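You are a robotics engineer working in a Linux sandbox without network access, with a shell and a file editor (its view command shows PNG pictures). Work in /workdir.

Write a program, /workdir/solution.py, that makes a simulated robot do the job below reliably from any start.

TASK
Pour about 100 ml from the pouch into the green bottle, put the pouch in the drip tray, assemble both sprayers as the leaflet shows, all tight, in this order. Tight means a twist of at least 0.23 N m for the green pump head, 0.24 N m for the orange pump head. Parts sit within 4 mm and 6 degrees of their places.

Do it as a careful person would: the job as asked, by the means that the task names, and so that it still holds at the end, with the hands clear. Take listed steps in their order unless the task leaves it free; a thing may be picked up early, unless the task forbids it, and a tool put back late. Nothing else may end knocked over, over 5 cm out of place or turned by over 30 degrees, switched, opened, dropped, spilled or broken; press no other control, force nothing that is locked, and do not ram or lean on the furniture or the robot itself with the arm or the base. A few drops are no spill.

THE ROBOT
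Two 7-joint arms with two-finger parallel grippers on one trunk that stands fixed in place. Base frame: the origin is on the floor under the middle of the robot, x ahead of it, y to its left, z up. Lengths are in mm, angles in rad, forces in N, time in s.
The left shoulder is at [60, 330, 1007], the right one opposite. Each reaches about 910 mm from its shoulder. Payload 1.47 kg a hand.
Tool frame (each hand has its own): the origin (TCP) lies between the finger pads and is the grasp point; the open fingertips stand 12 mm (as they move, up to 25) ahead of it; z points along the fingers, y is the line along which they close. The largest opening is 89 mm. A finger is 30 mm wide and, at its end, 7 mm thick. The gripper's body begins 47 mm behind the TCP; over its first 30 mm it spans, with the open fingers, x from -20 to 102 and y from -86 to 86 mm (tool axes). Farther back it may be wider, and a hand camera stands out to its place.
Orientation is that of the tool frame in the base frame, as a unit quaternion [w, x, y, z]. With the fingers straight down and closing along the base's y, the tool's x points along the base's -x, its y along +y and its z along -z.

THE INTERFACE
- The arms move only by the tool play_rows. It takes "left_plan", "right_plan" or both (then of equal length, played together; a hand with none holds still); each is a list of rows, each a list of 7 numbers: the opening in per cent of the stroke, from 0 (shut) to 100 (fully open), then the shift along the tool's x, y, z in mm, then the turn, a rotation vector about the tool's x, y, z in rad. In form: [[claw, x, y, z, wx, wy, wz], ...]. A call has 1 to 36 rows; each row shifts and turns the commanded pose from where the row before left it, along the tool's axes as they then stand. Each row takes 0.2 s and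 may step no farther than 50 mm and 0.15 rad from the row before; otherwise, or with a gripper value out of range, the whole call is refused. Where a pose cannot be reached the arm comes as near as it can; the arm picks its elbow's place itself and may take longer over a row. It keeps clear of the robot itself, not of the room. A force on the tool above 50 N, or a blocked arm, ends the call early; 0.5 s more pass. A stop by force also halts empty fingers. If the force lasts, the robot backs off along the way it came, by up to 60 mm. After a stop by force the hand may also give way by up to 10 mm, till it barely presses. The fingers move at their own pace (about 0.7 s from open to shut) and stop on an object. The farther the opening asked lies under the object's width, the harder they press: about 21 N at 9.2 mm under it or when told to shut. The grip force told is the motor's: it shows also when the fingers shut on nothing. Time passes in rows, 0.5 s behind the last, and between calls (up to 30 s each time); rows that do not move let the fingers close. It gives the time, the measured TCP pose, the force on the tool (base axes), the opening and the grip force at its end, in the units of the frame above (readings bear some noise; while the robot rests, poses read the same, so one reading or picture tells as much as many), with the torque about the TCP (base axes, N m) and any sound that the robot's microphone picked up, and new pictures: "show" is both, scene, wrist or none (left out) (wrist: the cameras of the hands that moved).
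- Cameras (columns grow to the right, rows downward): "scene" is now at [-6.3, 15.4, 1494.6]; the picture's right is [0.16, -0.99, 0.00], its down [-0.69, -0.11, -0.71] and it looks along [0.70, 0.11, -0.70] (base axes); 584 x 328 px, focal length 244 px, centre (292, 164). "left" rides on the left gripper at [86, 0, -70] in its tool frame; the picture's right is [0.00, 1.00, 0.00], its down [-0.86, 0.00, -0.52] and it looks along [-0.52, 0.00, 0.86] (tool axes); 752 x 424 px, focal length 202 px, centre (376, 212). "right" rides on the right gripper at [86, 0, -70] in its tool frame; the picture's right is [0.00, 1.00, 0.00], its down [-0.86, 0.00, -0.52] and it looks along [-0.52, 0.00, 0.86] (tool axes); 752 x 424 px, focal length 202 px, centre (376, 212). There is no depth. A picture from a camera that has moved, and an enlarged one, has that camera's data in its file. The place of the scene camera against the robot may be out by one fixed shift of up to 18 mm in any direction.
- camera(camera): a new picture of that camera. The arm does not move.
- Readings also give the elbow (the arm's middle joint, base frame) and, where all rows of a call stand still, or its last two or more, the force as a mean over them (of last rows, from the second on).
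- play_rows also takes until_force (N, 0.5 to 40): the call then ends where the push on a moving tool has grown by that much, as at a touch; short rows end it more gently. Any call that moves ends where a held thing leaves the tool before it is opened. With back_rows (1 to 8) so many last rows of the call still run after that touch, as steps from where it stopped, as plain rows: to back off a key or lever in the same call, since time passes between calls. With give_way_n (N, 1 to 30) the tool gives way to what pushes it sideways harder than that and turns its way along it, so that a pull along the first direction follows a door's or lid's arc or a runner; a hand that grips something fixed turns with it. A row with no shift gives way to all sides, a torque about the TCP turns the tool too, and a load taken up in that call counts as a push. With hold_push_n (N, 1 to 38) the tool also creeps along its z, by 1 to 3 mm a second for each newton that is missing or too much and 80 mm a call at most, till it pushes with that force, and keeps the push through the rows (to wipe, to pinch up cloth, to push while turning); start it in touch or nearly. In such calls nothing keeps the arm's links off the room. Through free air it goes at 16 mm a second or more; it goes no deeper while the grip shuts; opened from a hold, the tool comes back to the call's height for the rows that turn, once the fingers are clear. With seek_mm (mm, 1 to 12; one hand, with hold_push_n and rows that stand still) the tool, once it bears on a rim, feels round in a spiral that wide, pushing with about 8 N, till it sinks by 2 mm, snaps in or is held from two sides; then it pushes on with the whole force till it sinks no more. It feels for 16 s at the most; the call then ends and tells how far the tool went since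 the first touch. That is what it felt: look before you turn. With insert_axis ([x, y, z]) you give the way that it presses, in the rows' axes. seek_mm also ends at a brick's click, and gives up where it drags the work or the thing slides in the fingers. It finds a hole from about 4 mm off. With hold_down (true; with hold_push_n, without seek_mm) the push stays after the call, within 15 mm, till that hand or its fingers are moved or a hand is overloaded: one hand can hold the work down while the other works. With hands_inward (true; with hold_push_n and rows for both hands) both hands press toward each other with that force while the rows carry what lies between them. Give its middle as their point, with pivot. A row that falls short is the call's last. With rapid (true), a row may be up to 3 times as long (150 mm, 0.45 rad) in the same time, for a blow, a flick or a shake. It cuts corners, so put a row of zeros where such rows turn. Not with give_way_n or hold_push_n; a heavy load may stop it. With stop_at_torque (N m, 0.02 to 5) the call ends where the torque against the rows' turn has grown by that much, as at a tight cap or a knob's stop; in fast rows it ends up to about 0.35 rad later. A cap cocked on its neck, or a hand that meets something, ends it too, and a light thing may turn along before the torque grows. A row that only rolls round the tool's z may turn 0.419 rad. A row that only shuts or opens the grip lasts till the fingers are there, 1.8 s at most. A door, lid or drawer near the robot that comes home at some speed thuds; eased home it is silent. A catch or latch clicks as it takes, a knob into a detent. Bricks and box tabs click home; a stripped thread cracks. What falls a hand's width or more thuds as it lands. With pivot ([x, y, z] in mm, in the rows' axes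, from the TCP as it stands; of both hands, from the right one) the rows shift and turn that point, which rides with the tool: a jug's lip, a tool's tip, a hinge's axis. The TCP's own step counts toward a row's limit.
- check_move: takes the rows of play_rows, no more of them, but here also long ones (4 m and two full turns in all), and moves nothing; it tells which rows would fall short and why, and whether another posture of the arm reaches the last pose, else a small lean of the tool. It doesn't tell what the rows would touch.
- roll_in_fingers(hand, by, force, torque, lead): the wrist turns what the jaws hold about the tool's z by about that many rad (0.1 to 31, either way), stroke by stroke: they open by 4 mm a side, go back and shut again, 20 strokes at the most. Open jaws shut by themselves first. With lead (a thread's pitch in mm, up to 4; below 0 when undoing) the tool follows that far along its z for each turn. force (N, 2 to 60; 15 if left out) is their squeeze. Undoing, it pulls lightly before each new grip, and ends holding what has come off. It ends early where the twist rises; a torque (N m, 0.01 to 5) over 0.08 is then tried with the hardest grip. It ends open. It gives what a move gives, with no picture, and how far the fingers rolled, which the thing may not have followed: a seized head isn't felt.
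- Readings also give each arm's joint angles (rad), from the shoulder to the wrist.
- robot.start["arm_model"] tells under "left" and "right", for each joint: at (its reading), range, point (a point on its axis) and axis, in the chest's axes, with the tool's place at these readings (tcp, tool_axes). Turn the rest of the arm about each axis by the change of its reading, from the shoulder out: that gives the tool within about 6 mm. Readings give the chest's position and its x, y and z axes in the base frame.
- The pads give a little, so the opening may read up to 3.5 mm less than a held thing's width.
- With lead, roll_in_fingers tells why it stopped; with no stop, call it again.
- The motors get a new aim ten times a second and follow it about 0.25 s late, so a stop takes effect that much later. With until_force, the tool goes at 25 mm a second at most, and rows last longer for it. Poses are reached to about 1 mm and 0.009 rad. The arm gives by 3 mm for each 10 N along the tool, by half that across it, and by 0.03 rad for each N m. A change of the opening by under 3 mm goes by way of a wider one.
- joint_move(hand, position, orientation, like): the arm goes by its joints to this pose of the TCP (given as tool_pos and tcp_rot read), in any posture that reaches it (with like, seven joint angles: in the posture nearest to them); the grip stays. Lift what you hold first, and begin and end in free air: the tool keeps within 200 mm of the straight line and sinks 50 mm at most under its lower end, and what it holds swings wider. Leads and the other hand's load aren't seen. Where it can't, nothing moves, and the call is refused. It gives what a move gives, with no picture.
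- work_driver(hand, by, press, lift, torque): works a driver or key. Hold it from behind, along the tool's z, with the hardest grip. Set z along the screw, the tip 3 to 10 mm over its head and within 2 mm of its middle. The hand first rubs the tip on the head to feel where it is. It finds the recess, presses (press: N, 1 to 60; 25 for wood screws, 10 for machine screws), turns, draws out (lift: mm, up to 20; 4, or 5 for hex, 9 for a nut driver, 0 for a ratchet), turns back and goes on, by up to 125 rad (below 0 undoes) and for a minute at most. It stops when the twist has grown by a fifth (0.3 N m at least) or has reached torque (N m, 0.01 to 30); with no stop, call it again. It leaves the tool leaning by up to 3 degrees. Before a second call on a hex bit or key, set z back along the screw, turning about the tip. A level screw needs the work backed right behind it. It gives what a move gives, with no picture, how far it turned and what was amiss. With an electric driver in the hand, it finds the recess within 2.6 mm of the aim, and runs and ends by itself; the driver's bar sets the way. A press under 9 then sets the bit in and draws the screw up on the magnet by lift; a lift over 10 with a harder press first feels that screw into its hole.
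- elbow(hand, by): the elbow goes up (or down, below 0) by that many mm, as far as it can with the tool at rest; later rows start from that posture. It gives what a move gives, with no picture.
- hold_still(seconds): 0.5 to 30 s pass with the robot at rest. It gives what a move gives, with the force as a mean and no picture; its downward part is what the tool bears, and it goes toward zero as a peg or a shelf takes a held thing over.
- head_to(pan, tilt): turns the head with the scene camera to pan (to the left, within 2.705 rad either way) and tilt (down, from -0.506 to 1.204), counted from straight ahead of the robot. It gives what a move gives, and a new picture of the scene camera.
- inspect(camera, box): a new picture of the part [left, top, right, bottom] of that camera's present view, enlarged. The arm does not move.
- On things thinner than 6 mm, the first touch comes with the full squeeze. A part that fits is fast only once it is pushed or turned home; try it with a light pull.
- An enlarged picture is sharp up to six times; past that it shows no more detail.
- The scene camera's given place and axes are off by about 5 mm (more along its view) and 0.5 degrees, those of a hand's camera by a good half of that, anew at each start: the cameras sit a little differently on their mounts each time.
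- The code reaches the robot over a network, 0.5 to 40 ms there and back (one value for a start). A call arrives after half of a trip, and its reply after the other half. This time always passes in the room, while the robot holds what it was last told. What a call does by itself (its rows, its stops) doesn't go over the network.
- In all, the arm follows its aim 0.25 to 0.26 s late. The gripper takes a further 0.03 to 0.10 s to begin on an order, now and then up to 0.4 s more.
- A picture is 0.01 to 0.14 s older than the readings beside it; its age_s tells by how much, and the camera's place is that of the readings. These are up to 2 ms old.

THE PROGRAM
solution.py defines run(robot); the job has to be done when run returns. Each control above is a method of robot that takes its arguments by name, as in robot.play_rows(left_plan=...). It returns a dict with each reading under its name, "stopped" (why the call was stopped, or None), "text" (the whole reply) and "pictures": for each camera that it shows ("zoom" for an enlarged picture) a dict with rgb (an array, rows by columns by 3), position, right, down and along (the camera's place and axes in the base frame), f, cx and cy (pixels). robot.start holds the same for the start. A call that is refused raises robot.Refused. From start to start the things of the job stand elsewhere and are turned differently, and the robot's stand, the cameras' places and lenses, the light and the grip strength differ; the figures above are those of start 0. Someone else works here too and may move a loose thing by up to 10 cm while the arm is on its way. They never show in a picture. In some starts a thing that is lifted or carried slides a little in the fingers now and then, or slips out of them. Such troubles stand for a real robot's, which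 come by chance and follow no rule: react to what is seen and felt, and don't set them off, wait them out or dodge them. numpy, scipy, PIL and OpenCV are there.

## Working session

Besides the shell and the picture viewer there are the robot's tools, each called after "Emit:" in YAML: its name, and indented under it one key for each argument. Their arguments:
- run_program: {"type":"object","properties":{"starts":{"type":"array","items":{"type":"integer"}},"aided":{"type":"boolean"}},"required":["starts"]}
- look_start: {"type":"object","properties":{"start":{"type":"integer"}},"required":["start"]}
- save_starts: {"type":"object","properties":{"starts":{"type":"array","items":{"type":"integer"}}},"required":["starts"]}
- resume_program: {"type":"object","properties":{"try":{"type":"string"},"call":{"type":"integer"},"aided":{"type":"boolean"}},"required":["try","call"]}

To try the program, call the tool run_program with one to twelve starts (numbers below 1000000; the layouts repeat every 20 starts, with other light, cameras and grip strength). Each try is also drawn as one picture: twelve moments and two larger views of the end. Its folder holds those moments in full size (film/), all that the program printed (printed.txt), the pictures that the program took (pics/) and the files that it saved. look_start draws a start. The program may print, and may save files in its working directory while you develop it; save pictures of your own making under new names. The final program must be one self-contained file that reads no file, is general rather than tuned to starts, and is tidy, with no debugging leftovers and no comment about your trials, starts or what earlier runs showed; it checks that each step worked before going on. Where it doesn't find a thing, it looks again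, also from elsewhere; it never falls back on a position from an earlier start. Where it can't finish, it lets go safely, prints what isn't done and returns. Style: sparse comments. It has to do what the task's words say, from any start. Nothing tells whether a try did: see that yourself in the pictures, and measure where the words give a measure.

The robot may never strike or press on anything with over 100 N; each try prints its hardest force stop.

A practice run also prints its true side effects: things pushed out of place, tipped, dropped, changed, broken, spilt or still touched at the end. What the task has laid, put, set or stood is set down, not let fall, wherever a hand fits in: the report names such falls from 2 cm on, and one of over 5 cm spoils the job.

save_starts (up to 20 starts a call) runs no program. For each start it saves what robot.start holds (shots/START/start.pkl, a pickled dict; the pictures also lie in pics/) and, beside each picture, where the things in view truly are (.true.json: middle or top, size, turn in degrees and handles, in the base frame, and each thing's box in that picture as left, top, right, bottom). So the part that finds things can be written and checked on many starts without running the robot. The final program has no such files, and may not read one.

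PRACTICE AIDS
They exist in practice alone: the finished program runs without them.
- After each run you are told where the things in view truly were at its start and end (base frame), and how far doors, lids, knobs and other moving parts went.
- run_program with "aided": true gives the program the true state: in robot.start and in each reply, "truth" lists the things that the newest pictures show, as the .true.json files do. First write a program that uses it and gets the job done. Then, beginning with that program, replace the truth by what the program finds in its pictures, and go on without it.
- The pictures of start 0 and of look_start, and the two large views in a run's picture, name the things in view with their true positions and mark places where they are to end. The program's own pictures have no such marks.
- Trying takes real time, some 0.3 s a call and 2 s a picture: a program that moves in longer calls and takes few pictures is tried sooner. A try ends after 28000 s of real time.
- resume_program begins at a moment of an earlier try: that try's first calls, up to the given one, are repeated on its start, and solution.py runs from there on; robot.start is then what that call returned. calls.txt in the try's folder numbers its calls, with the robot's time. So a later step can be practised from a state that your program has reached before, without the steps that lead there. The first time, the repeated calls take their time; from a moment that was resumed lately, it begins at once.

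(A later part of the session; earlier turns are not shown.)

Emit:
run_program:
  starts: [120,122,124,125,126,131,132,133,135,136,138,139]

```text
start 120: the program ran to its end; ended at 2069 s after 1369 calls; force stops 0; side effects: none; picture: runs/062_start120/film.png
truly, at the start (base frame, mm): pouch middle [588.0, 520.0, 869.0], turned 25.0 degrees; green bottle middle [690.0, 210.0, 824.0], turned -90.0 degrees; spray drip top [800.0, 300.0, 753.0], turned -90.0 degrees; bottle holder middle [735.0, 27.0, 768.0], turned -106.0 degrees; dip tube middle [710.0, -244.0, 848.0], turned -90.0 degrees; orange bottle middle [706.0, -376.0, 824.0], turned -141.0 degrees; dip tube middle [710.0, -296.0, 848.0], turned -90.0 degrees; green pump head middle [641.0, 292.0, 775.0], turned -62.0 degrees; green trigger lever middle [531.0, 266.0, 756.0], turned 94.0 degrees; green nozzle middle [697.0, 347.0, 757.0], turned -148.0 degrees; green sprayer hood middle [626.0, 217.0, 761.0], turned -68.0 degrees; orange pump head middle [606.0, -59.0, 775.0], turned -122.0 degrees; orange trigger lever middle [621.0, -267.0, 756.0], turned -94.0 degrees; orange nozzle middle [583.0, -153.0, 757.0], turned -100.0 degrees; orange sprayer hood middle [579.0, -385.0, 761.0], turned -35.0 degrees
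truly, at the end (base frame, mm): pouch middle [799.0, 300.0, 878.0], turned -71.0 degrees; green bottle middle [579.0, 115.0, 832.0], turned 5.0 degrees; spray drip top [800.0, 300.0, 753.0], turned -90.0 degrees; bottle holder middle [578.0, 41.0, 768.0], turned -90.0 degrees; dip tube middle [579.0, -33.0, 844.0], turned -177.0 degrees; orange bottle middle [579.0, -33.0, 832.0], turned 127.0 degrees; dip tube middle [578.0, 115.0, 844.0], turned 78.0 degrees; green pump head middle [579.0, 114.0, 918.0], turned -90.0 degrees; green trigger lever middle [579.0, 84.0, 914.0], turned 180.0 degrees; green nozzle middle [578.0, 72.0, 936.0], turned -6.0 degrees; green sprayer hood middle [579.0, 123.0, 937.0], turned -90.0 degrees; orange pump head middle [579.0, -34.0, 918.0], turned -90.0 degrees; orange trigger lever middle [579.0, -64.0, 914.0], turned 2.0 degrees; orange nozzle middle [579.0, -76.0, 935.0], turned -172.0 degrees; orange sprayer hood middle [579.0, -25.0, 937.0], turned -90.0 degrees
Poured 98 ml by the level and 116 ml by the weight.
Done: pour into the green bottle.
Done: put the pouch in the drip tray.
Setback: the green hood slipped out of the fingers.
Done: set out the holder.
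Done: fit the green sprayer's bottle.
Done: fit the orange sprayer's bottle.
Done: fit the green sprayer's tube.
Done: fit the orange sprayer's tube.
Done: fit the green sprayer's head.
Done: fit the orange sprayer's head.
Done: fit the green trigger.
Done: fit the green nozzle.
Done: fit the green hood.
Done: fit the orange trigger.
Done: fit the orange nozzle.
Done: fit the orange hood.
Done: leave the tube stand in its place.
Done: line up the sprayers.

start 122: the program ran to its end; ended at 2339 s after 1524 calls; force stops 0; side effects: none; picture: runs/062_start122/film.png
truly, at the start (base frame, mm): pouch middle [612.0, 417.0, 868.0], turned -6.0 degrees; green bottle middle [703.0, 161.0, 824.0], turned -116.0 degrees; spray drip top [807.0, 203.0, 753.0], turned -91.0 degrees; bottle holder middle [681.0, -47.0, 768.0], turned 82.0 degrees; dip tube middle [712.0, -341.0, 848.0], turned -91.0 degrees; orange bottle middle [796.0, -157.0, 824.0], turned 15.0 degrees; dip tube middle [711.0, -393.0, 848.0], turned -91.0 degrees; green pump head middle [588.0, 208.0, 775.0], turned 37.0 degrees; green trigger lever middle [529.0, 9.0, 756.0], turned 135.0 degrees; green sprayer hood middle [607.0, 283.0, 761.0], turned 21.0 degrees; orange pump head middle [530.0, -350.0, 775.0], turned -176.0 degrees; orange trigger lever middle [584.0, -57.0, 756.0], turned 92.0 degrees; orange nozzle middle [493.0, -401.0, 748.0], turned -121.0 degrees; orange sprayer hood middle [768.0, -242.0, 761.0], turned 88.0 degrees
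truly, at the end (base frame, mm): pouch middle [805.0, 203.0, 878.0], turned -71.0 degrees; green bottle middle [639.0, -94.0, 832.0], turned -83.0 degrees; spray drip top [807.0, 202.0, 753.0], turned -91.0 degrees; bottle holder middle [638.0, -19.0, 768.0], turned 90.0 degrees; dip tube middle [639.0, 58.0, 844.0], turned -110.0 degrees; orange bottle middle [639.0, 58.0, 832.0], turned -12.0 degrees; dip tube middle [639.0, -94.0, 844.0], turned 5.0 degrees; green pump head middle [639.0, -94.0, 918.0], turned 90.0 degrees; green trigger lever middle [639.0, -64.0, 914.0], turned -1.0 degrees; green nozzle middle [639.0, -51.0, 935.0], turned 1.0 degrees; green sprayer hood middle [639.0, -102.0, 937.0], turned 90.0 degrees; orange pump head middle [639.0, 59.0, 918.0], turned 90.0 degrees; orange trigger lever middle [639.0, 89.0, 914.0], turned 1.0 degrees; orange nozzle middle [639.0, 100.0, 936.0], turned -1.0 degrees; orange sprayer hood middle [639.0, 50.0, 937.0], turned 90.0 degrees
Setback: the pouch has slid down in the fingers.
Poured 98 ml by the level and 100 ml by the weight.
Done: pour into the green bottle.
Done: put the pouch in the drip tray.
Done: set out the holder.
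Done: fit the green sprayer's bottle.
Done: fit the orange sprayer's bottle.
Done: fit the green sprayer's tube.
Done: fit the orange sprayer's tube.
Done: fit the green sprayer's head.
Done: fit the orange sprayer's head.
Done: fit the green trigger.
Done: fit the green nozzle.
Done: fit the green hood.
Done: fit the orange trigger.
Done: fit the orange nozzle.
Done: fit the orange hood.
Done: leave the tube stand in its place.
Done: line up the sprayers.

start 124: the program ran to its end; ended at 2154 s after 1414 calls; force stops 0; side effects: none; picture: runs/062_start124/film.png
truly, at the start (base frame, mm): pouch middle [644.0, 400.0, 874.0], turned 172.0 degrees; green bottle middle [621.0, 167.0, 824.0], turned -172.0 degrees; spray drip top [800.0, 300.0, 753.0], turned -90.0 degrees; bottle holder middle [748.0, 32.0, 768.0], turned -173.0 degrees; dip tube middle [710.0, -244.0, 848.0], turned -90.0 degrees; orange bottle middle [667.0, -401.0, 824.0], turned -58.0 degrees; dip tube middle [710.0, -296.0, 848.0], turned -90.0 degrees; green pump head middle [540.0, 231.0, 775.0], turned -103.0 degrees; green trigger lever middle [512.0, -184.0, 752.0], turned 119.0 degrees; green nozzle middle [574.0, 531.0, 748.0], turned -110.0 degrees; green sprayer hood middle [622.0, 305.0, 761.0], turned 68.0 degrees; orange pump head middle [582.0, -330.0, 775.0], turned -140.0 degrees; orange trigger lever middle [546.0, 0.0, 756.0], turned -75.0 degrees; orange nozzle middle [570.0, -106.0, 757.0], turned 83.0 degrees; orange sprayer hood middle [754.0, -362.0, 761.0], turned -47.0 degrees
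truly, at the end (base frame, mm): pouch middle [797.0, 300.0, 878.0], turned -63.0 degrees; green bottle middle [637.0, 56.0, 832.0], turned -54.0 degrees; spray drip top [800.0, 300.0, 753.0], turned -90.0 degrees; bottle holder middle [637.0, -18.0, 768.0], turned -90.0 degrees; dip tube middle [636.0, -93.0, 844.0], turned -175.0 degrees; orange bottle middle [637.0, -93.0, 832.0], turned -149.0 degrees; dip tube middle [637.0, 56.0, 844.0], turned 51.0 degrees; green pump head middle [637.0, 55.0, 918.0], turned -91.0 degrees; green trigger lever middle [636.0, 25.0, 914.0], turned 173.0 degrees; green nozzle middle [636.0, 13.0, 936.0], turned -1.0 degrees; green sprayer hood middle [637.0, 63.0, 937.0], turned -91.0 degrees; orange pump head middle [637.0, -93.0, 918.0], turned -90.0 degrees; orange trigger lever middle [636.0, -123.0, 914.0], turned 1.0 degrees; orange nozzle middle [635.0, -136.0, 935.0], turned -11.0 degrees; orange sprayer hood middle [637.0, -85.0, 937.0], turned -90.0 degrees
Poured 98 ml by the level and 105 ml by the weight.
Done: pour into the green bottle.
Done: put the pouch in the drip tray.
Done: set out the holder.
Done: fit the green sprayer's bottle.
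Setback: the orange head has been moved.
Done: fit the orange sprayer's bottle.
Done: fit the green sprayer's tube.
Done: fit the orange sprayer's tube.
Done: fit the green sprayer's head.
Done: fit the orange sprayer's head.
Setback: the fingers missed the green trigger.
Done: fit the green trigger.
Done: fit the green nozzle.
Done: fit the green hood.
Done: fit the orange trigger.
Done: fit the orange nozzle.
Done: fit the orange hood.
Done: leave the tube stand in its place.
Done: line up the sprayers.

start 125: the program ran to its end; ended at 2223 s after 1452 calls; force stops 0; side effects: none; picture: runs/062_start125/film.png
truly, at the start (base frame, mm): pouch middle [661.0, 313.0, 874.0], turned 74.0 degrees; green bottle middle [659.0, -16.0, 824.0], turned -79.0 degrees; spray drip top [800.0, 200.0, 753.0], turned -90.0 degrees; bottle holder middle [783.0, -70.0, 768.0], turned 78.0 degrees; dip tube middle [710.0, -344.0, 848.0], turned -90.0 degrees; orange bottle middle [535.0, 5.0, 824.0], turned 148.0 degrees; dip tube middle [710.0, -396.0, 848.0], turned -90.0 degrees; green pump head middle [577.0, 85.0, 775.0], turned 137.0 degrees; green trigger lever middle [646.0, -102.0, 756.0], turned -117.0 degrees; green nozzle middle [548.0, -63.0, 757.0], turned 144.0 degrees; green sprayer hood middle [581.0, 177.0, 761.0], turned 37.0 degrees; orange pump head middle [572.0, -509.0, 775.0], turned 113.0 degrees; orange trigger lever middle [530.0, -142.0, 756.0], turned -24.0 degrees; orange nozzle middle [532.0, -293.0, 757.0], turned 174.0 degrees; orange sprayer hood middle [622.0, -250.0, 761.0], turned 24.0 degrees
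truly, at the end (base frame, mm): pouch middle [796.0, 201.0, 878.0], turned -70.0 degrees; green bottle middle [635.0, -79.0, 832.0], turned -58.0 degrees; spray drip top [800.0, 200.0, 753.0], turned -90.0 degrees; bottle holder middle [636.0, -3.0, 768.0], turned 90.0 degrees; dip tube middle [635.0, -79.0, 844.0], turned 30.0 degrees; orange bottle middle [637.0, 71.0, 832.0], turned -92.0 degrees; dip tube middle [637.0, 71.0, 844.0], turned 73.0 degrees; green pump head middle [635.0, -78.0, 918.0], turned 90.0 degrees; green trigger lever middle [635.0, -48.0, 914.0], turned -1.0 degrees; green nozzle middle [635.0, -36.0, 936.0], turned -1.0 degrees; green sprayer hood middle [635.0, -86.0, 937.0], turned 90.0 degrees; orange pump head middle [637.0, 72.0, 918.0], turned 90.0 degrees; orange trigger lever middle [637.0, 102.0, 914.0], turned -105.0 degrees; orange nozzle middle [637.0, 115.0, 935.0], turned 109.0 degrees; orange sprayer hood middle [637.0, 64.0, 937.0], turned 90.0 degrees
Poured 97 ml by the level and 98 ml by the weight.
Done: pour into the green bottle.
Done: put the pouch in the drip tray.
Done: set out the holder.
Done: fit the green sprayer's bottle.
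Done: fit the orange sprayer's bottle.
Done: fit the green sprayer's tube.
Done: fit the orange sprayer's tube.
Done: fit the green sprayer's head.
Done: fit the orange sprayer's head.
Done: fit the green trigger.
Done: fit the green nozzle.
Done: fit the green hood.
Done: fit the orange trigger.
Done: fit the orange nozzle.
Done: fit the orange hood.
Done: leave the tube stand in its place.
Done: line up the sprayers.

start 126: the program ran to its end; ended at 2210 s after 1402 calls; force stops 0; side effects: none; picture: runs/062_start126/film.png
truly, at the start (base frame, mm): pouch middle [697.0, 390.0, 874.0], turned -91.0 degrees; green bottle middle [533.0, 216.0, 824.0], turned -116.0 degrees; spray drip top [789.0, 215.0, 753.0], turned 89.0 degrees; bottle holder middle [689.0, -23.0, 768.0], turned -90.0 degrees; dip tube middle [709.0, -297.0, 848.0], turned -90.0 degrees; orange bottle middle [731.0, -436.0, 824.0], turned -24.0 degrees; dip tube middle [709.0, -349.0, 848.0], turned -90.0 degrees; green pump head middle [504.0, -13.0, 771.0], turned 16.0 degrees; green trigger lever middle [791.0, -39.0, 756.0], turned -75.0 degrees; green nozzle middle [550.0, 447.0, 748.0], turned 26.0 degrees; green sprayer hood middle [596.0, 45.0, 761.0], turned 81.0 degrees; orange pump head middle [680.0, -207.0, 775.0], turned -116.0 degrees; orange trigger lever middle [807.0, -265.0, 756.0], turned 120.0 degrees; orange nozzle middle [669.0, -426.0, 757.0], turned -76.0 degrees; orange sprayer hood middle [543.0, -469.0, 760.0], turned 140.0 degrees
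truly, at the end (base frame, mm): pouch middle [785.0, 216.0, 878.0], turned -79.0 degrees; green bottle middle [607.0, 74.0, 832.0], turned 0.0 degrees; spray drip top [789.0, 215.0, 753.0], turned 89.0 degrees; bottle holder middle [607.0, -2.0, 768.0], turned -90.0 degrees; dip tube middle [607.0, -77.0, 844.0], turned -165.0 degrees; orange bottle middle [607.0, -77.0, 832.0], turned -67.0 degrees; dip tube middle [607.0, 74.0, 844.0], turned 12.0 degrees; green pump head middle [607.0, 73.0, 918.0], turned -90.0 degrees; green trigger lever middle [606.0, 43.0, 914.0], turned 179.0 degrees; green nozzle middle [606.0, 31.0, 936.0], turned -4.0 degrees; green sprayer hood middle [607.0, 81.0, 937.0], turned -90.0 degrees; orange pump head middle [607.0, -78.0, 918.0], turned -90.0 degrees; orange trigger lever middle [607.0, -108.0, 914.0], turned 168.0 degrees; orange nozzle middle [607.0, -120.0, 936.0], turned 174.0 degrees; orange sprayer hood middle [607.0, -70.0, 937.0], turned -90.0 degrees
Poured 98 ml by the level and 102 ml by the weight.
Done: pour into the green bottle.
Done: put the pouch in the drip tray.
Done: set out the holder.
Done: fit the green sprayer's bottle.
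Done: fit the orange sprayer's bottle.
Done: fit the green sprayer's tube.
Done: fit the orange sprayer's tube.
Done: fit the green sprayer's head.
Done: fit the orange sprayer's head.
Done: fit the green trigger.
Done: fit the green nozzle.
Done: fit the green hood.
Done: fit the orange trigger.
Done: fit the orange nozzle.
Done: fit the orange hood.
Done: leave the tube stand in its place.
Done: line up the sprayers.

start 131: the program ran to its end; ended at 2527 s after 1648 calls; force stops 0; side effects: none; picture: runs/062_start131/film.png
truly, at the start (base frame, mm): pouch middle [625.0, 321.0, 874.0], turned 176.0 degrees; green bottle middle [570.0, 152.0, 824.0], turned 50.0 degrees; spray drip top [800.0, 200.0, 753.0], turned -90.0 degrees; bottle holder middle [731.0, -52.0, 768.0], turned -90.0 degrees; dip tube middle [710.0, -344.0, 848.0], turned -90.0 degrees; orange bottle middle [590.0, -438.0, 824.0], turned 146.0 degrees; dip tube middle [710.0, -396.0, 848.0], turned -90.0 degrees; green pump head middle [543.0, 73.0, 775.0], turned -11.0 degrees; green trigger lever middle [616.0, -21.0, 756.0], turned -103.0 degrees; green sprayer hood middle [690.0, 405.0, 752.0], turned 3.0 degrees; orange pump head middle [545.0, -239.0, 775.0], turned 63.0 degrees; orange trigger lever middle [630.0, -118.0, 756.0], turned 29.0 degrees; orange sprayer hood middle [509.0, -318.0, 758.0], turned -142.0 degrees
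truly, at the end (base frame, mm): pouch middle [800.0, 201.0, 878.0], turned -70.0 degrees; green bottle middle [578.0, 118.0, 832.0], turned 154.0 degrees; spray drip top [800.0, 200.0, 753.0], turned -90.0 degrees; bottle holder middle [577.0, 42.0, 768.0], turned -90.0 degrees; dip tube middle [578.0, 118.0, 844.0], turned 79.0 degrees; orange bottle middle [575.0, -33.0, 832.0], turned -98.0 degrees; dip tube middle [575.0, -34.0, 844.0], turned 22.0 degrees; green pump head middle [578.0, 117.0, 918.0], turned -90.0 degrees; green trigger lever middle [578.0, 87.0, 914.0], turned 35.0 degrees; green nozzle middle [578.0, 76.0, 936.0], turned 2.0 degrees; green sprayer hood middle [578.0, 125.0, 937.0], turned -90.0 degrees; orange pump head middle [575.0, -34.0, 918.0], turned -91.0 degrees; orange trigger lever middle [574.0, -64.0, 914.0], turned 1.0 degrees; orange nozzle middle [574.0, -77.0, 936.0], turned -180.0 degrees; orange sprayer hood middle [575.0, -26.0, 937.0], turned -91.0 degrees
Poured 100 ml by the level and 105 ml by the weight.
Done: pour into the green bottle.
Done: put the pouch in the drip tray.
Setback: the green head slipped out of the fingers.
Done: set out the holder.
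Done: fit the green sprayer's bottle.
Done: fit the orange sprayer's bottle.
Done: fit the green sprayer's tube.
Done: fit the orange sprayer's tube.
Done: fit the green sprayer's head.
Done: fit the orange sprayer's head.
Setback: the orange trigger has been moved.
Done: fit the green trigger.
Done: fit the green nozzle.
Done: fit the green hood.
Done: fit the orange trigger.
Done: fit the orange nozzle.
Done: fit the orange hood.
Done: leave the tube stand in its place.
Done: line up the sprayers.

start 132: the program ran to its end; ended at 2866 s after 1897 calls; force stops 0; side effects: none; picture: runs/062_start132/film.png
truly, at the start (base frame, mm): pouch middle [670.0, 308.0, 874.0], turned 92.0 degrees; green bottle middle [797.0, 99.0, 824.0], turned -148.0 degrees; spray drip top [770.0, 309.0, 753.0], turned 97.0 degrees; bottle holder middle [654.0, 2.0, 768.0], turned 100.0 degrees; dip tube middle [719.0, -275.0, 848.0], turned -88.0 degrees; orange bottle middle [519.0, 54.0, 824.0], turned -158.0 degrees; dip tube middle [721.0, -327.0, 848.0], turned -88.0 degrees; green pump head middle [588.0, 338.0, 775.0], turned -38.0 degrees; green trigger lever middle [583.0, 219.0, 756.0], turned -152.0 degrees; green sprayer hood middle [546.0, 478.0, 752.0], turned 150.0 degrees; orange pump head middle [669.0, -415.0, 775.0], turned -153.0 degrees; orange trigger lever middle [617.0, -273.0, 756.0], turned -102.0 degrees; orange nozzle middle [751.0, -393.0, 757.0], turned -156.0 degrees; orange sprayer hood middle [803.0, -249.0, 761.0], turned -106.0 degrees
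truly, at the end (base frame, mm): pouch middle [774.0, 306.0, 878.0], turned -69.0 degrees; green bottle middle [588.0, -91.0, 832.0], turned 78.0 degrees; spray drip top [770.0, 309.0, 753.0], turned 97.0 degrees; bottle holder middle [607.0, -18.0, 768.0], turned 75.0 degrees; dip tube middle [627.0, 52.0, 844.0], turned -130.0 degrees; orange bottle middle [626.0, 53.0, 832.0], turned 124.0 degrees; dip tube middle [587.0, -91.0, 844.0], turned 124.0 degrees; green pump head middle [588.0, -90.0, 918.0], turned 75.0 degrees; green trigger lever middle [596.0, -61.0, 913.0], turned -133.0 degrees; green nozzle middle [598.0, -50.0, 936.0], turned 164.0 degrees; green sprayer hood middle [586.0, -98.0, 937.0], turned 75.0 degrees; orange pump head middle [626.0, 54.0, 918.0], turned 75.0 degrees; orange trigger lever middle [634.0, 83.0, 914.0], turned -19.0 degrees; orange nozzle middle [637.0, 94.0, 936.0], turned -16.0 degrees; orange sprayer hood middle [624.0, 46.0, 937.0], turned 75.0 degrees
Setback: the fingers missed the orange hood.
Setback: the orange head has been moved.
Poured 98 ml by the level and 107 ml by the weight.
Done: pour into the green bottle.
Done: put the pouch in the drip tray.
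Done: set out the holder.
Setback: the green bottle does not go in.
Done: fit the green sprayer's bottle.
Done: fit the orange sprayer's bottle.
Done: fit the green sprayer's tube.
Done: fit the orange sprayer's tube.
Done: fit the green sprayer's head.
Done: fit the orange sprayer's head.
Done: fit the green trigger.
Done: fit the green nozzle.
Done: fit the green hood.
Done: fit the orange trigger.
Done: fit the orange nozzle.
Setback: the orange hood is not to be seen in the fingers.
Done: fit the orange hood.
Done: leave the tube stand in its place.
Done: line up the sprayers.

start 133: the program ran to its end; ended at 3020 s after 1975 calls; force stops 0; side effects: none; picture: runs/062_start133/film.png
truly, at the start (base frame, mm): pouch middle [568.0, 281.0, 874.0], turned 160.0 degrees; green bottle middle [551.0, -113.0, 824.0], turned -17.0 degrees; spray drip top [769.0, 197.0, 753.0], turned 43.0 degrees; bottle holder middle [767.0, -84.0, 768.0], turned 71.0 degrees; dip tube middle [710.0, -344.0, 848.0], turned -90.0 degrees; orange bottle middle [549.0, -493.0, 824.0], turned 67.0 degrees; dip tube middle [710.0, -396.0, 848.0], turned -90.0 degrees; green pump head middle [648.0, 5.0, 775.0], turned 12.0 degrees; green trigger lever middle [527.0, 100.0, 756.0], turned 53.0 degrees; green nozzle middle [664.0, -54.0, 757.0], turned -12.0 degrees; green sprayer hood middle [514.0, 7.0, 760.0], turned -23.0 degrees; orange pump head middle [602.0, -296.0, 775.0], turned 162.0 degrees; orange trigger lever middle [775.0, -263.0, 756.0], turned 178.0 degrees; orange nozzle middle [569.0, -50.0, 757.0], turned -112.0 degrees; orange sprayer hood middle [760.0, -484.0, 761.0], turned -30.0 degrees
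truly, at the end (base frame, mm): pouch middle [767.0, 193.0, 878.0], turned 39.0 degrees; green bottle middle [587.0, -116.0, 832.0], turned 110.0 degrees; spray drip top [769.0, 197.0, 753.0], turned 43.0 degrees; bottle holder middle [606.0, -43.0, 768.0], turned 75.0 degrees; dip tube middle [624.0, 30.0, 844.0], turned 44.0 degrees; orange bottle middle [625.0, 30.0, 832.0], turned -153.0 degrees; dip tube middle [587.0, -117.0, 844.0], turned 71.0 degrees; green pump head middle [588.0, -116.0, 918.0], turned 75.0 degrees; green trigger lever middle [595.0, -86.0, 914.0], turned 172.0 degrees; green nozzle middle [598.0, -75.0, 935.0], turned 163.0 degrees; green sprayer hood middle [585.0, -124.0, 937.0], turned 75.0 degrees; orange pump head middle [625.0, 31.0, 918.0], turned 75.0 degrees; orange trigger lever middle [633.0, 60.0, 914.0], turned 168.0 degrees; orange nozzle middle [636.0, 73.0, 936.0], turned 163.0 degrees; orange sprayer hood middle [623.0, 23.0, 937.0], turned 75.0 degrees
Poured 100 ml by the level and 99 ml by the weight.
Done: pour into the green bottle.
Done: put the pouch in the drip tray.
Done: set out the holder.
Done: fit the green sprayer's bottle.
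Done: fit the orange sprayer's bottle.
Done: fit the green sprayer's tube.
Done: fit the orange sprayer's tube.
Setback: the fingers missed the green head.
Done: fit the green sprayer's head.
Done: fit the orange sprayer's head.
Done: fit the green trigger.
Setback: the green nozzle has not snapped in.
Setback: the green nozzle has not snapped in.
Done: fit the green nozzle.
Done: fit the green hood.
Done: fit the orange trigger.
Done: fit the orange nozzle.
Setback: the orange hood slipped out of the fingers.
Setback: the orange hood slipped out of the fingers.
Done: fit the orange hood.
Done: leave the tube stand in its place.
Done: line up the sprayers.

start 135: the program ran to its end; ended at 2180 s after 1388 calls; force stops 0; side effects: none; picture: runs/062_start135/film.png
truly, at the start (base frame, mm): pouch middle [730.0, 452.0, 874.0], turned 88.0 degrees; green bottle middle [697.0, 182.0, 824.0], turned 94.0 degrees; spray drip top [850.0, 300.0, 753.0], turned -90.0 degrees; bottle holder middle [718.0, 75.0, 768.0], turned -9.0 degrees; dip tube middle [760.0, -244.0, 848.0], turned -90.0 degrees; orange bottle middle [672.0, -330.0, 824.0], turned -52.0 degrees; dip tube middle [760.0, -296.0, 848.0], turned -90.0 degrees; green pump head middle [674.0, -41.0, 775.0], turned -58.0 degrees; green trigger lever middle [558.0, 113.0, 747.0], turned 77.0 degrees; green nozzle middle [654.0, 331.0, 757.0], turned 167.0 degrees; green sprayer hood middle [661.0, 495.0, 756.0], turned 120.0 degrees; orange pump head middle [588.0, -386.0, 775.0], turned 93.0 degrees; orange trigger lever middle [591.0, -242.0, 756.0], turned -118.0 degrees; orange sprayer hood middle [663.0, -415.0, 760.0], turned 130.0 degrees
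truly, at the end (base frame, mm): pouch middle [849.0, 299.0, 878.0], turned -64.0 degrees; green bottle middle [622.0, 74.0, 832.0], turned 161.0 degrees; spray drip top [850.0, 300.0, 753.0], turned -90.0 degrees; bottle holder middle [622.0, -2.0, 768.0], turned -90.0 degrees; dip tube middle [622.0, 74.0, 844.0], turned 31.0 degrees; orange bottle middle [621.0, -76.0, 832.0], turned 3.0 degrees; dip tube middle [621.0, -76.0, 844.0], turned -71.0 degrees; green pump head middle [622.0, 73.0, 918.0], turned -90.0 degrees; green trigger lever middle [622.0, 43.0, 914.0], turned 179.0 degrees; green nozzle middle [622.0, 31.0, 936.0], turned 0.0 degrees; green sprayer hood middle [622.0, 81.0, 937.0], turned -90.0 degrees; orange pump head middle [621.0, -76.0, 918.0], turned -90.0 degrees; orange trigger lever middle [621.0, -106.0, 914.0], turned 168.0 degrees; orange nozzle middle [621.0, -119.0, 936.0], turned -175.0 degrees; orange sprayer hood middle [621.0, -68.0, 937.0], turned -90.0 degrees
Poured 97 ml by the level and 105 ml by the weight.
Done: pour into the green bottle.
Done: put the pouch in the drip tray.
Done: set out the holder.
Done: fit the green sprayer's bottle.
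Done: fit the orange sprayer's bottle.
Done: fit the green sprayer's tube.
Done: fit the orange sprayer's tube.
Done: fit the green sprayer's head.
Done: fit the orange sprayer's head.
Done: fit the green trigger.
Done: fit the green nozzle.
Done: fit the green hood.
Done: fit the orange trigger.
Done: fit the orange nozzle.
Done: fit the orange hood.
Done: leave the tube stand in its place.
Done: line up the sprayers.

start 136: the program ran to its end; ended at 1992 s after 1288 calls; force stops 0; side effects: none; picture: runs/062_start136/film.png
truly, at the start (base frame, mm): pouch middle [685.0, 340.0, 874.0], turned 90.0 degrees; green bottle middle [576.0, 310.0, 824.0], turned -94.0 degrees; spray drip top [800.0, 300.0, 753.0], turned -90.0 degrees; bottle holder middle [690.0, 30.0, 768.0], turned -90.0 degrees; dip tube middle [710.0, -244.0, 848.0], turned -90.0 degrees; orange bottle middle [788.0, 39.0, 824.0], turned 8.0 degrees; dip tube middle [710.0, -296.0, 848.0], turned -90.0 degrees; green pump head middle [556.0, 166.0, 775.0], turned 93.0 degrees; green trigger lever middle [513.0, 96.0, 753.0], turned 122.0 degrees; green sprayer hood middle [612.0, 425.0, 761.0], turned -159.0 degrees; orange pump head middle [637.0, -363.0, 775.0], turned 50.0 degrees; orange trigger lever middle [618.0, 145.0, 756.0], turned -91.0 degrees; orange nozzle middle [590.0, 37.0, 757.0], turned -177.0 degrees; orange sprayer hood middle [551.0, -385.0, 761.0], turned 145.0 degrees
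truly, at the end (base frame, mm): pouch middle [800.0, 300.0, 878.0], turned -67.0 degrees; green bottle middle [626.0, 35.0, 832.0], turned -73.0 degrees; spray drip top [800.0, 300.0, 753.0], turned -90.0 degrees; bottle holder middle [607.0, -38.0, 768.0], turned -105.0 degrees; dip tube middle [626.0, 35.0, 844.0], turned 17.0 degrees; orange bottle middle [588.0, -111.0, 832.0], turned -134.0 degrees; dip tube middle [588.0, -112.0, 844.0], turned -178.0 degrees; green pump head middle [626.0, 34.0, 918.0], turned -106.0 degrees; green trigger lever middle [618.0, 6.0, 914.0], turned 164.0 degrees; green nozzle middle [614.0, -6.0, 936.0], turned 178.0 degrees; green sprayer hood middle [628.0, 42.0, 937.0], turned -105.0 degrees; orange pump head middle [588.0, -112.0, 918.0], turned -105.0 degrees; orange trigger lever middle [580.0, -141.0, 914.0], turned -14.0 degrees; orange nozzle middle [577.0, -153.0, 936.0], turned 165.0 degrees; orange sprayer hood middle [590.0, -104.0, 937.0], turned -105.0 degrees
Poured 100 ml by the level and 105 ml by the weight.
Done: pour into the green bottle.
Done: put the pouch in the drip tray.
Done: set out the holder.
Done: fit the green sprayer's bottle.
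Done: fit the orange sprayer's bottle.
Done: fit the green sprayer's tube.
Done: fit the orange sprayer's tube.
Done: fit the green sprayer's head.
Done: fit the orange sprayer's head.
Done: fit the green trigger.
Done: fit the green nozzle.
Done: fit the green hood.
Done: fit the orange trigger.
Done: fit the orange nozzle.
Done: fit the orange hood.
Done: leave the tube stand in its place.
Done: line up the sprayers.

start 138: the program ran to its end; ended at 2239 s after 1510 calls; force stops 0; side effects: none; picture: runs/062_start138/film.png
truly, at the start (base frame, mm): pouch middle [689.0, 353.0, 874.0], turned -100.0 degrees; green bottle middle [679.0, 223.0, 824.0], turned 87.0 degrees; spray drip top [802.0, 198.0, 753.0], turned 92.0 degrees; bottle holder middle [690.0, 30.0, 768.0], turned -90.0 degrees; dip tube middle [710.0, -244.0, 848.0], turned -90.0 degrees; orange bottle middle [784.0, 8.0, 824.0], turned 160.0 degrees; dip tube middle [710.0, -296.0, 848.0], turned -90.0 degrees; green pump head middle [586.0, 130.0, 775.0], turned -52.0 degrees; green trigger lever middle [504.0, 148.0, 750.0], turned 117.0 degrees; green nozzle middle [488.0, 45.0, 748.0], turned -63.0 degrees; green sprayer hood middle [595.0, 244.0, 761.0], turned -59.0 degrees; orange pump head middle [619.0, -166.0, 775.0], turned 154.0 degrees; orange trigger lever middle [731.0, -141.0, 756.0], turned -74.0 degrees; orange nozzle middle [485.0, -93.0, 748.0], turned 105.0 degrees; orange sprayer hood middle [740.0, -388.0, 761.0], turned 133.0 degrees
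truly, at the end (base frame, mm): pouch middle [803.0, 198.0, 878.0], turned -73.0 degrees; green bottle middle [593.0, 93.0, 832.0], turned 175.0 degrees; spray drip top [802.0, 198.0, 753.0], turned 92.0 degrees; bottle holder middle [592.0, 18.0, 768.0], turned -90.0 degrees; dip tube middle [593.0, -56.0, 844.0], turned -130.0 degrees; orange bottle middle [593.0, -56.0, 832.0], turned 111.0 degrees; dip tube middle [594.0, 93.0, 844.0], turned 81.0 degrees; green pump head middle [593.0, 92.0, 918.0], turned -90.0 degrees; green trigger lever middle [593.0, 62.0, 914.0], turned 0.0 degrees; green nozzle middle [593.0, 50.0, 935.0], turned -37.0 degrees; green sprayer hood middle [594.0, 100.0, 937.0], turned -90.0 degrees; orange pump head middle [593.0, -57.0, 918.0], turned -91.0 degrees; orange trigger lever middle [592.0, -87.0, 914.0], turned 176.0 degrees; orange nozzle middle [592.0, -99.0, 935.0], turned -3.0 degrees; orange sprayer hood middle [593.0, -49.0, 937.0], turned -91.0 degrees
Poured 100 ml by the level and 107 ml by the weight.
Done: pour into the green bottle.
Done: put the pouch in the drip tray.
Done: set out the holder.
Done: fit the green sprayer's bottle.
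Done: fit the orange sprayer's bottle.
Done: fit the green sprayer's tube.
Done: fit the orange sprayer's tube.
Done: fit the green sprayer's head.
Done: fit the orange sprayer's head.
Done: fit the green trigger.
Setback: the green nozzle has not snapped in.
Setback: the green nozzle has not snapped in.
Done: fit the green nozzle.
Done: fit the green hood.
Done: fit the orange trigger.
Done: fit the orange nozzle.
Done: fit the orange hood.
Done: leave the tube stand in its place.
Done: line up the sprayers.

start 139: the program ran to its end; ended at 2199 s after 1433 calls; force stops 0; side effects: none; picture: runs/062_start139/film.png
truly, at the start (base frame, mm): pouch middle [682.0, 233.0, 874.0], turned -62.0 degrees; green bottle middle [799.0, 1.0, 824.0], turned -5.0 degrees; bottle holder middle [690.0, 30.0, 768.0], turned -90.0 degrees; dip tube middle [710.0, -244.0, 848.0], turned -90.0 degrees; orange bottle middle [546.0, 3.0, 824.0], turned -154.0 degrees; dip tube middle [710.0, -296.0, 848.0], turned -90.0 degrees; green pump head middle [637.0, 491.0, 770.0], turned -46.0 degrees; green trigger lever middle [567.0, 133.0, 756.0], turned -75.0 degrees; green nozzle middle [497.0, 153.0, 748.0], turned -116.0 degrees; green sprayer hood middle [539.0, 391.0, 761.0], turned 128.0 degrees; orange pump head middle [557.0, -183.0, 775.0], turned 82.0 degrees; orange trigger lever middle [499.0, -193.0, 747.0], turned 80.0 degrees; orange sprayer hood middle [523.0, -386.0, 761.0], turned 156.0 degrees
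truly, at the end (base frame, mm): pouch middle [804.0, 301.0, 878.0], turned -67.0 degrees; green bottle middle [600.0, 33.0, 832.0], turned -95.0 degrees; spray drip top [800.0, 300.0, 753.0], turned -90.0 degrees; bottle holder middle [620.0, -38.0, 768.0], turned -75.0 degrees; dip tube middle [600.0, 33.0, 844.0], turned -142.0 degrees; orange bottle middle [639.0, -110.0, 832.0], turned 109.0 degrees; dip tube middle [639.0, -111.0, 844.0], turned -177.0 degrees; green pump head middle [601.0, 32.0, 918.0], turned -75.0 degrees; green trigger lever middle [608.0, 3.0, 914.0], turned 15.0 degrees; green nozzle middle [611.0, -8.0, 936.0], turned -165.0 degrees; green sprayer hood middle [598.0, 40.0, 937.0], turned -75.0 degrees; orange pump head middle [639.0, -111.0, 918.0], turned -75.0 degrees; orange trigger lever middle [648.0, -140.0, 914.0], turned 17.0 degrees; orange nozzle middle [651.0, -152.0, 936.0], turned -101.0 degrees; orange sprayer hood middle [637.0, -103.0, 937.0], turned -75.0 degrees
Poured 98 ml by the level and 101 ml by the weight.
Done: pour into the green bottle.
Done: put the pouch in the drip tray.
Done: set out the holder.
Done: fit the green sprayer's bottle.
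Done: fit the orange sprayer's bottle.
Done: fit the green sprayer's tube.
Done: fit the orange sprayer's tube.
Done: fit the green sprayer's head.
Done: fit the orange sprayer's head.
Setback: the green trigger has been moved.
Done: fit the green trigger.
Done: fit the green nozzle.
Done: fit the green hood.
Done: fit the orange trigger.
Done: fit the orange nozzle.
Done: fit the orange hood.
Done: leave the tube stand in its place.
Done: line up the sprayers.
```

```bash
cd /workdir; cmp solution.py /tmp/solution_060.py && echo same; ls runs/062_start120/ runs/062_start120/film; df -h /workdir | tail -1
```

```text
same
runs/062_start120/:
calls.txt
film
film.png
pics
printed.txt
solution.py

runs/062_start120/film:
00_0s.png
01_47s.png
02_93s.png
03_165s.png
04_306s.png
05_479s.png
06_730s.png
07_952s.png
08_1172s.png
09_1369s.png
10_1685s.png
11_2069s.png
/dev/vda        252G   11G   71G  14% /
```

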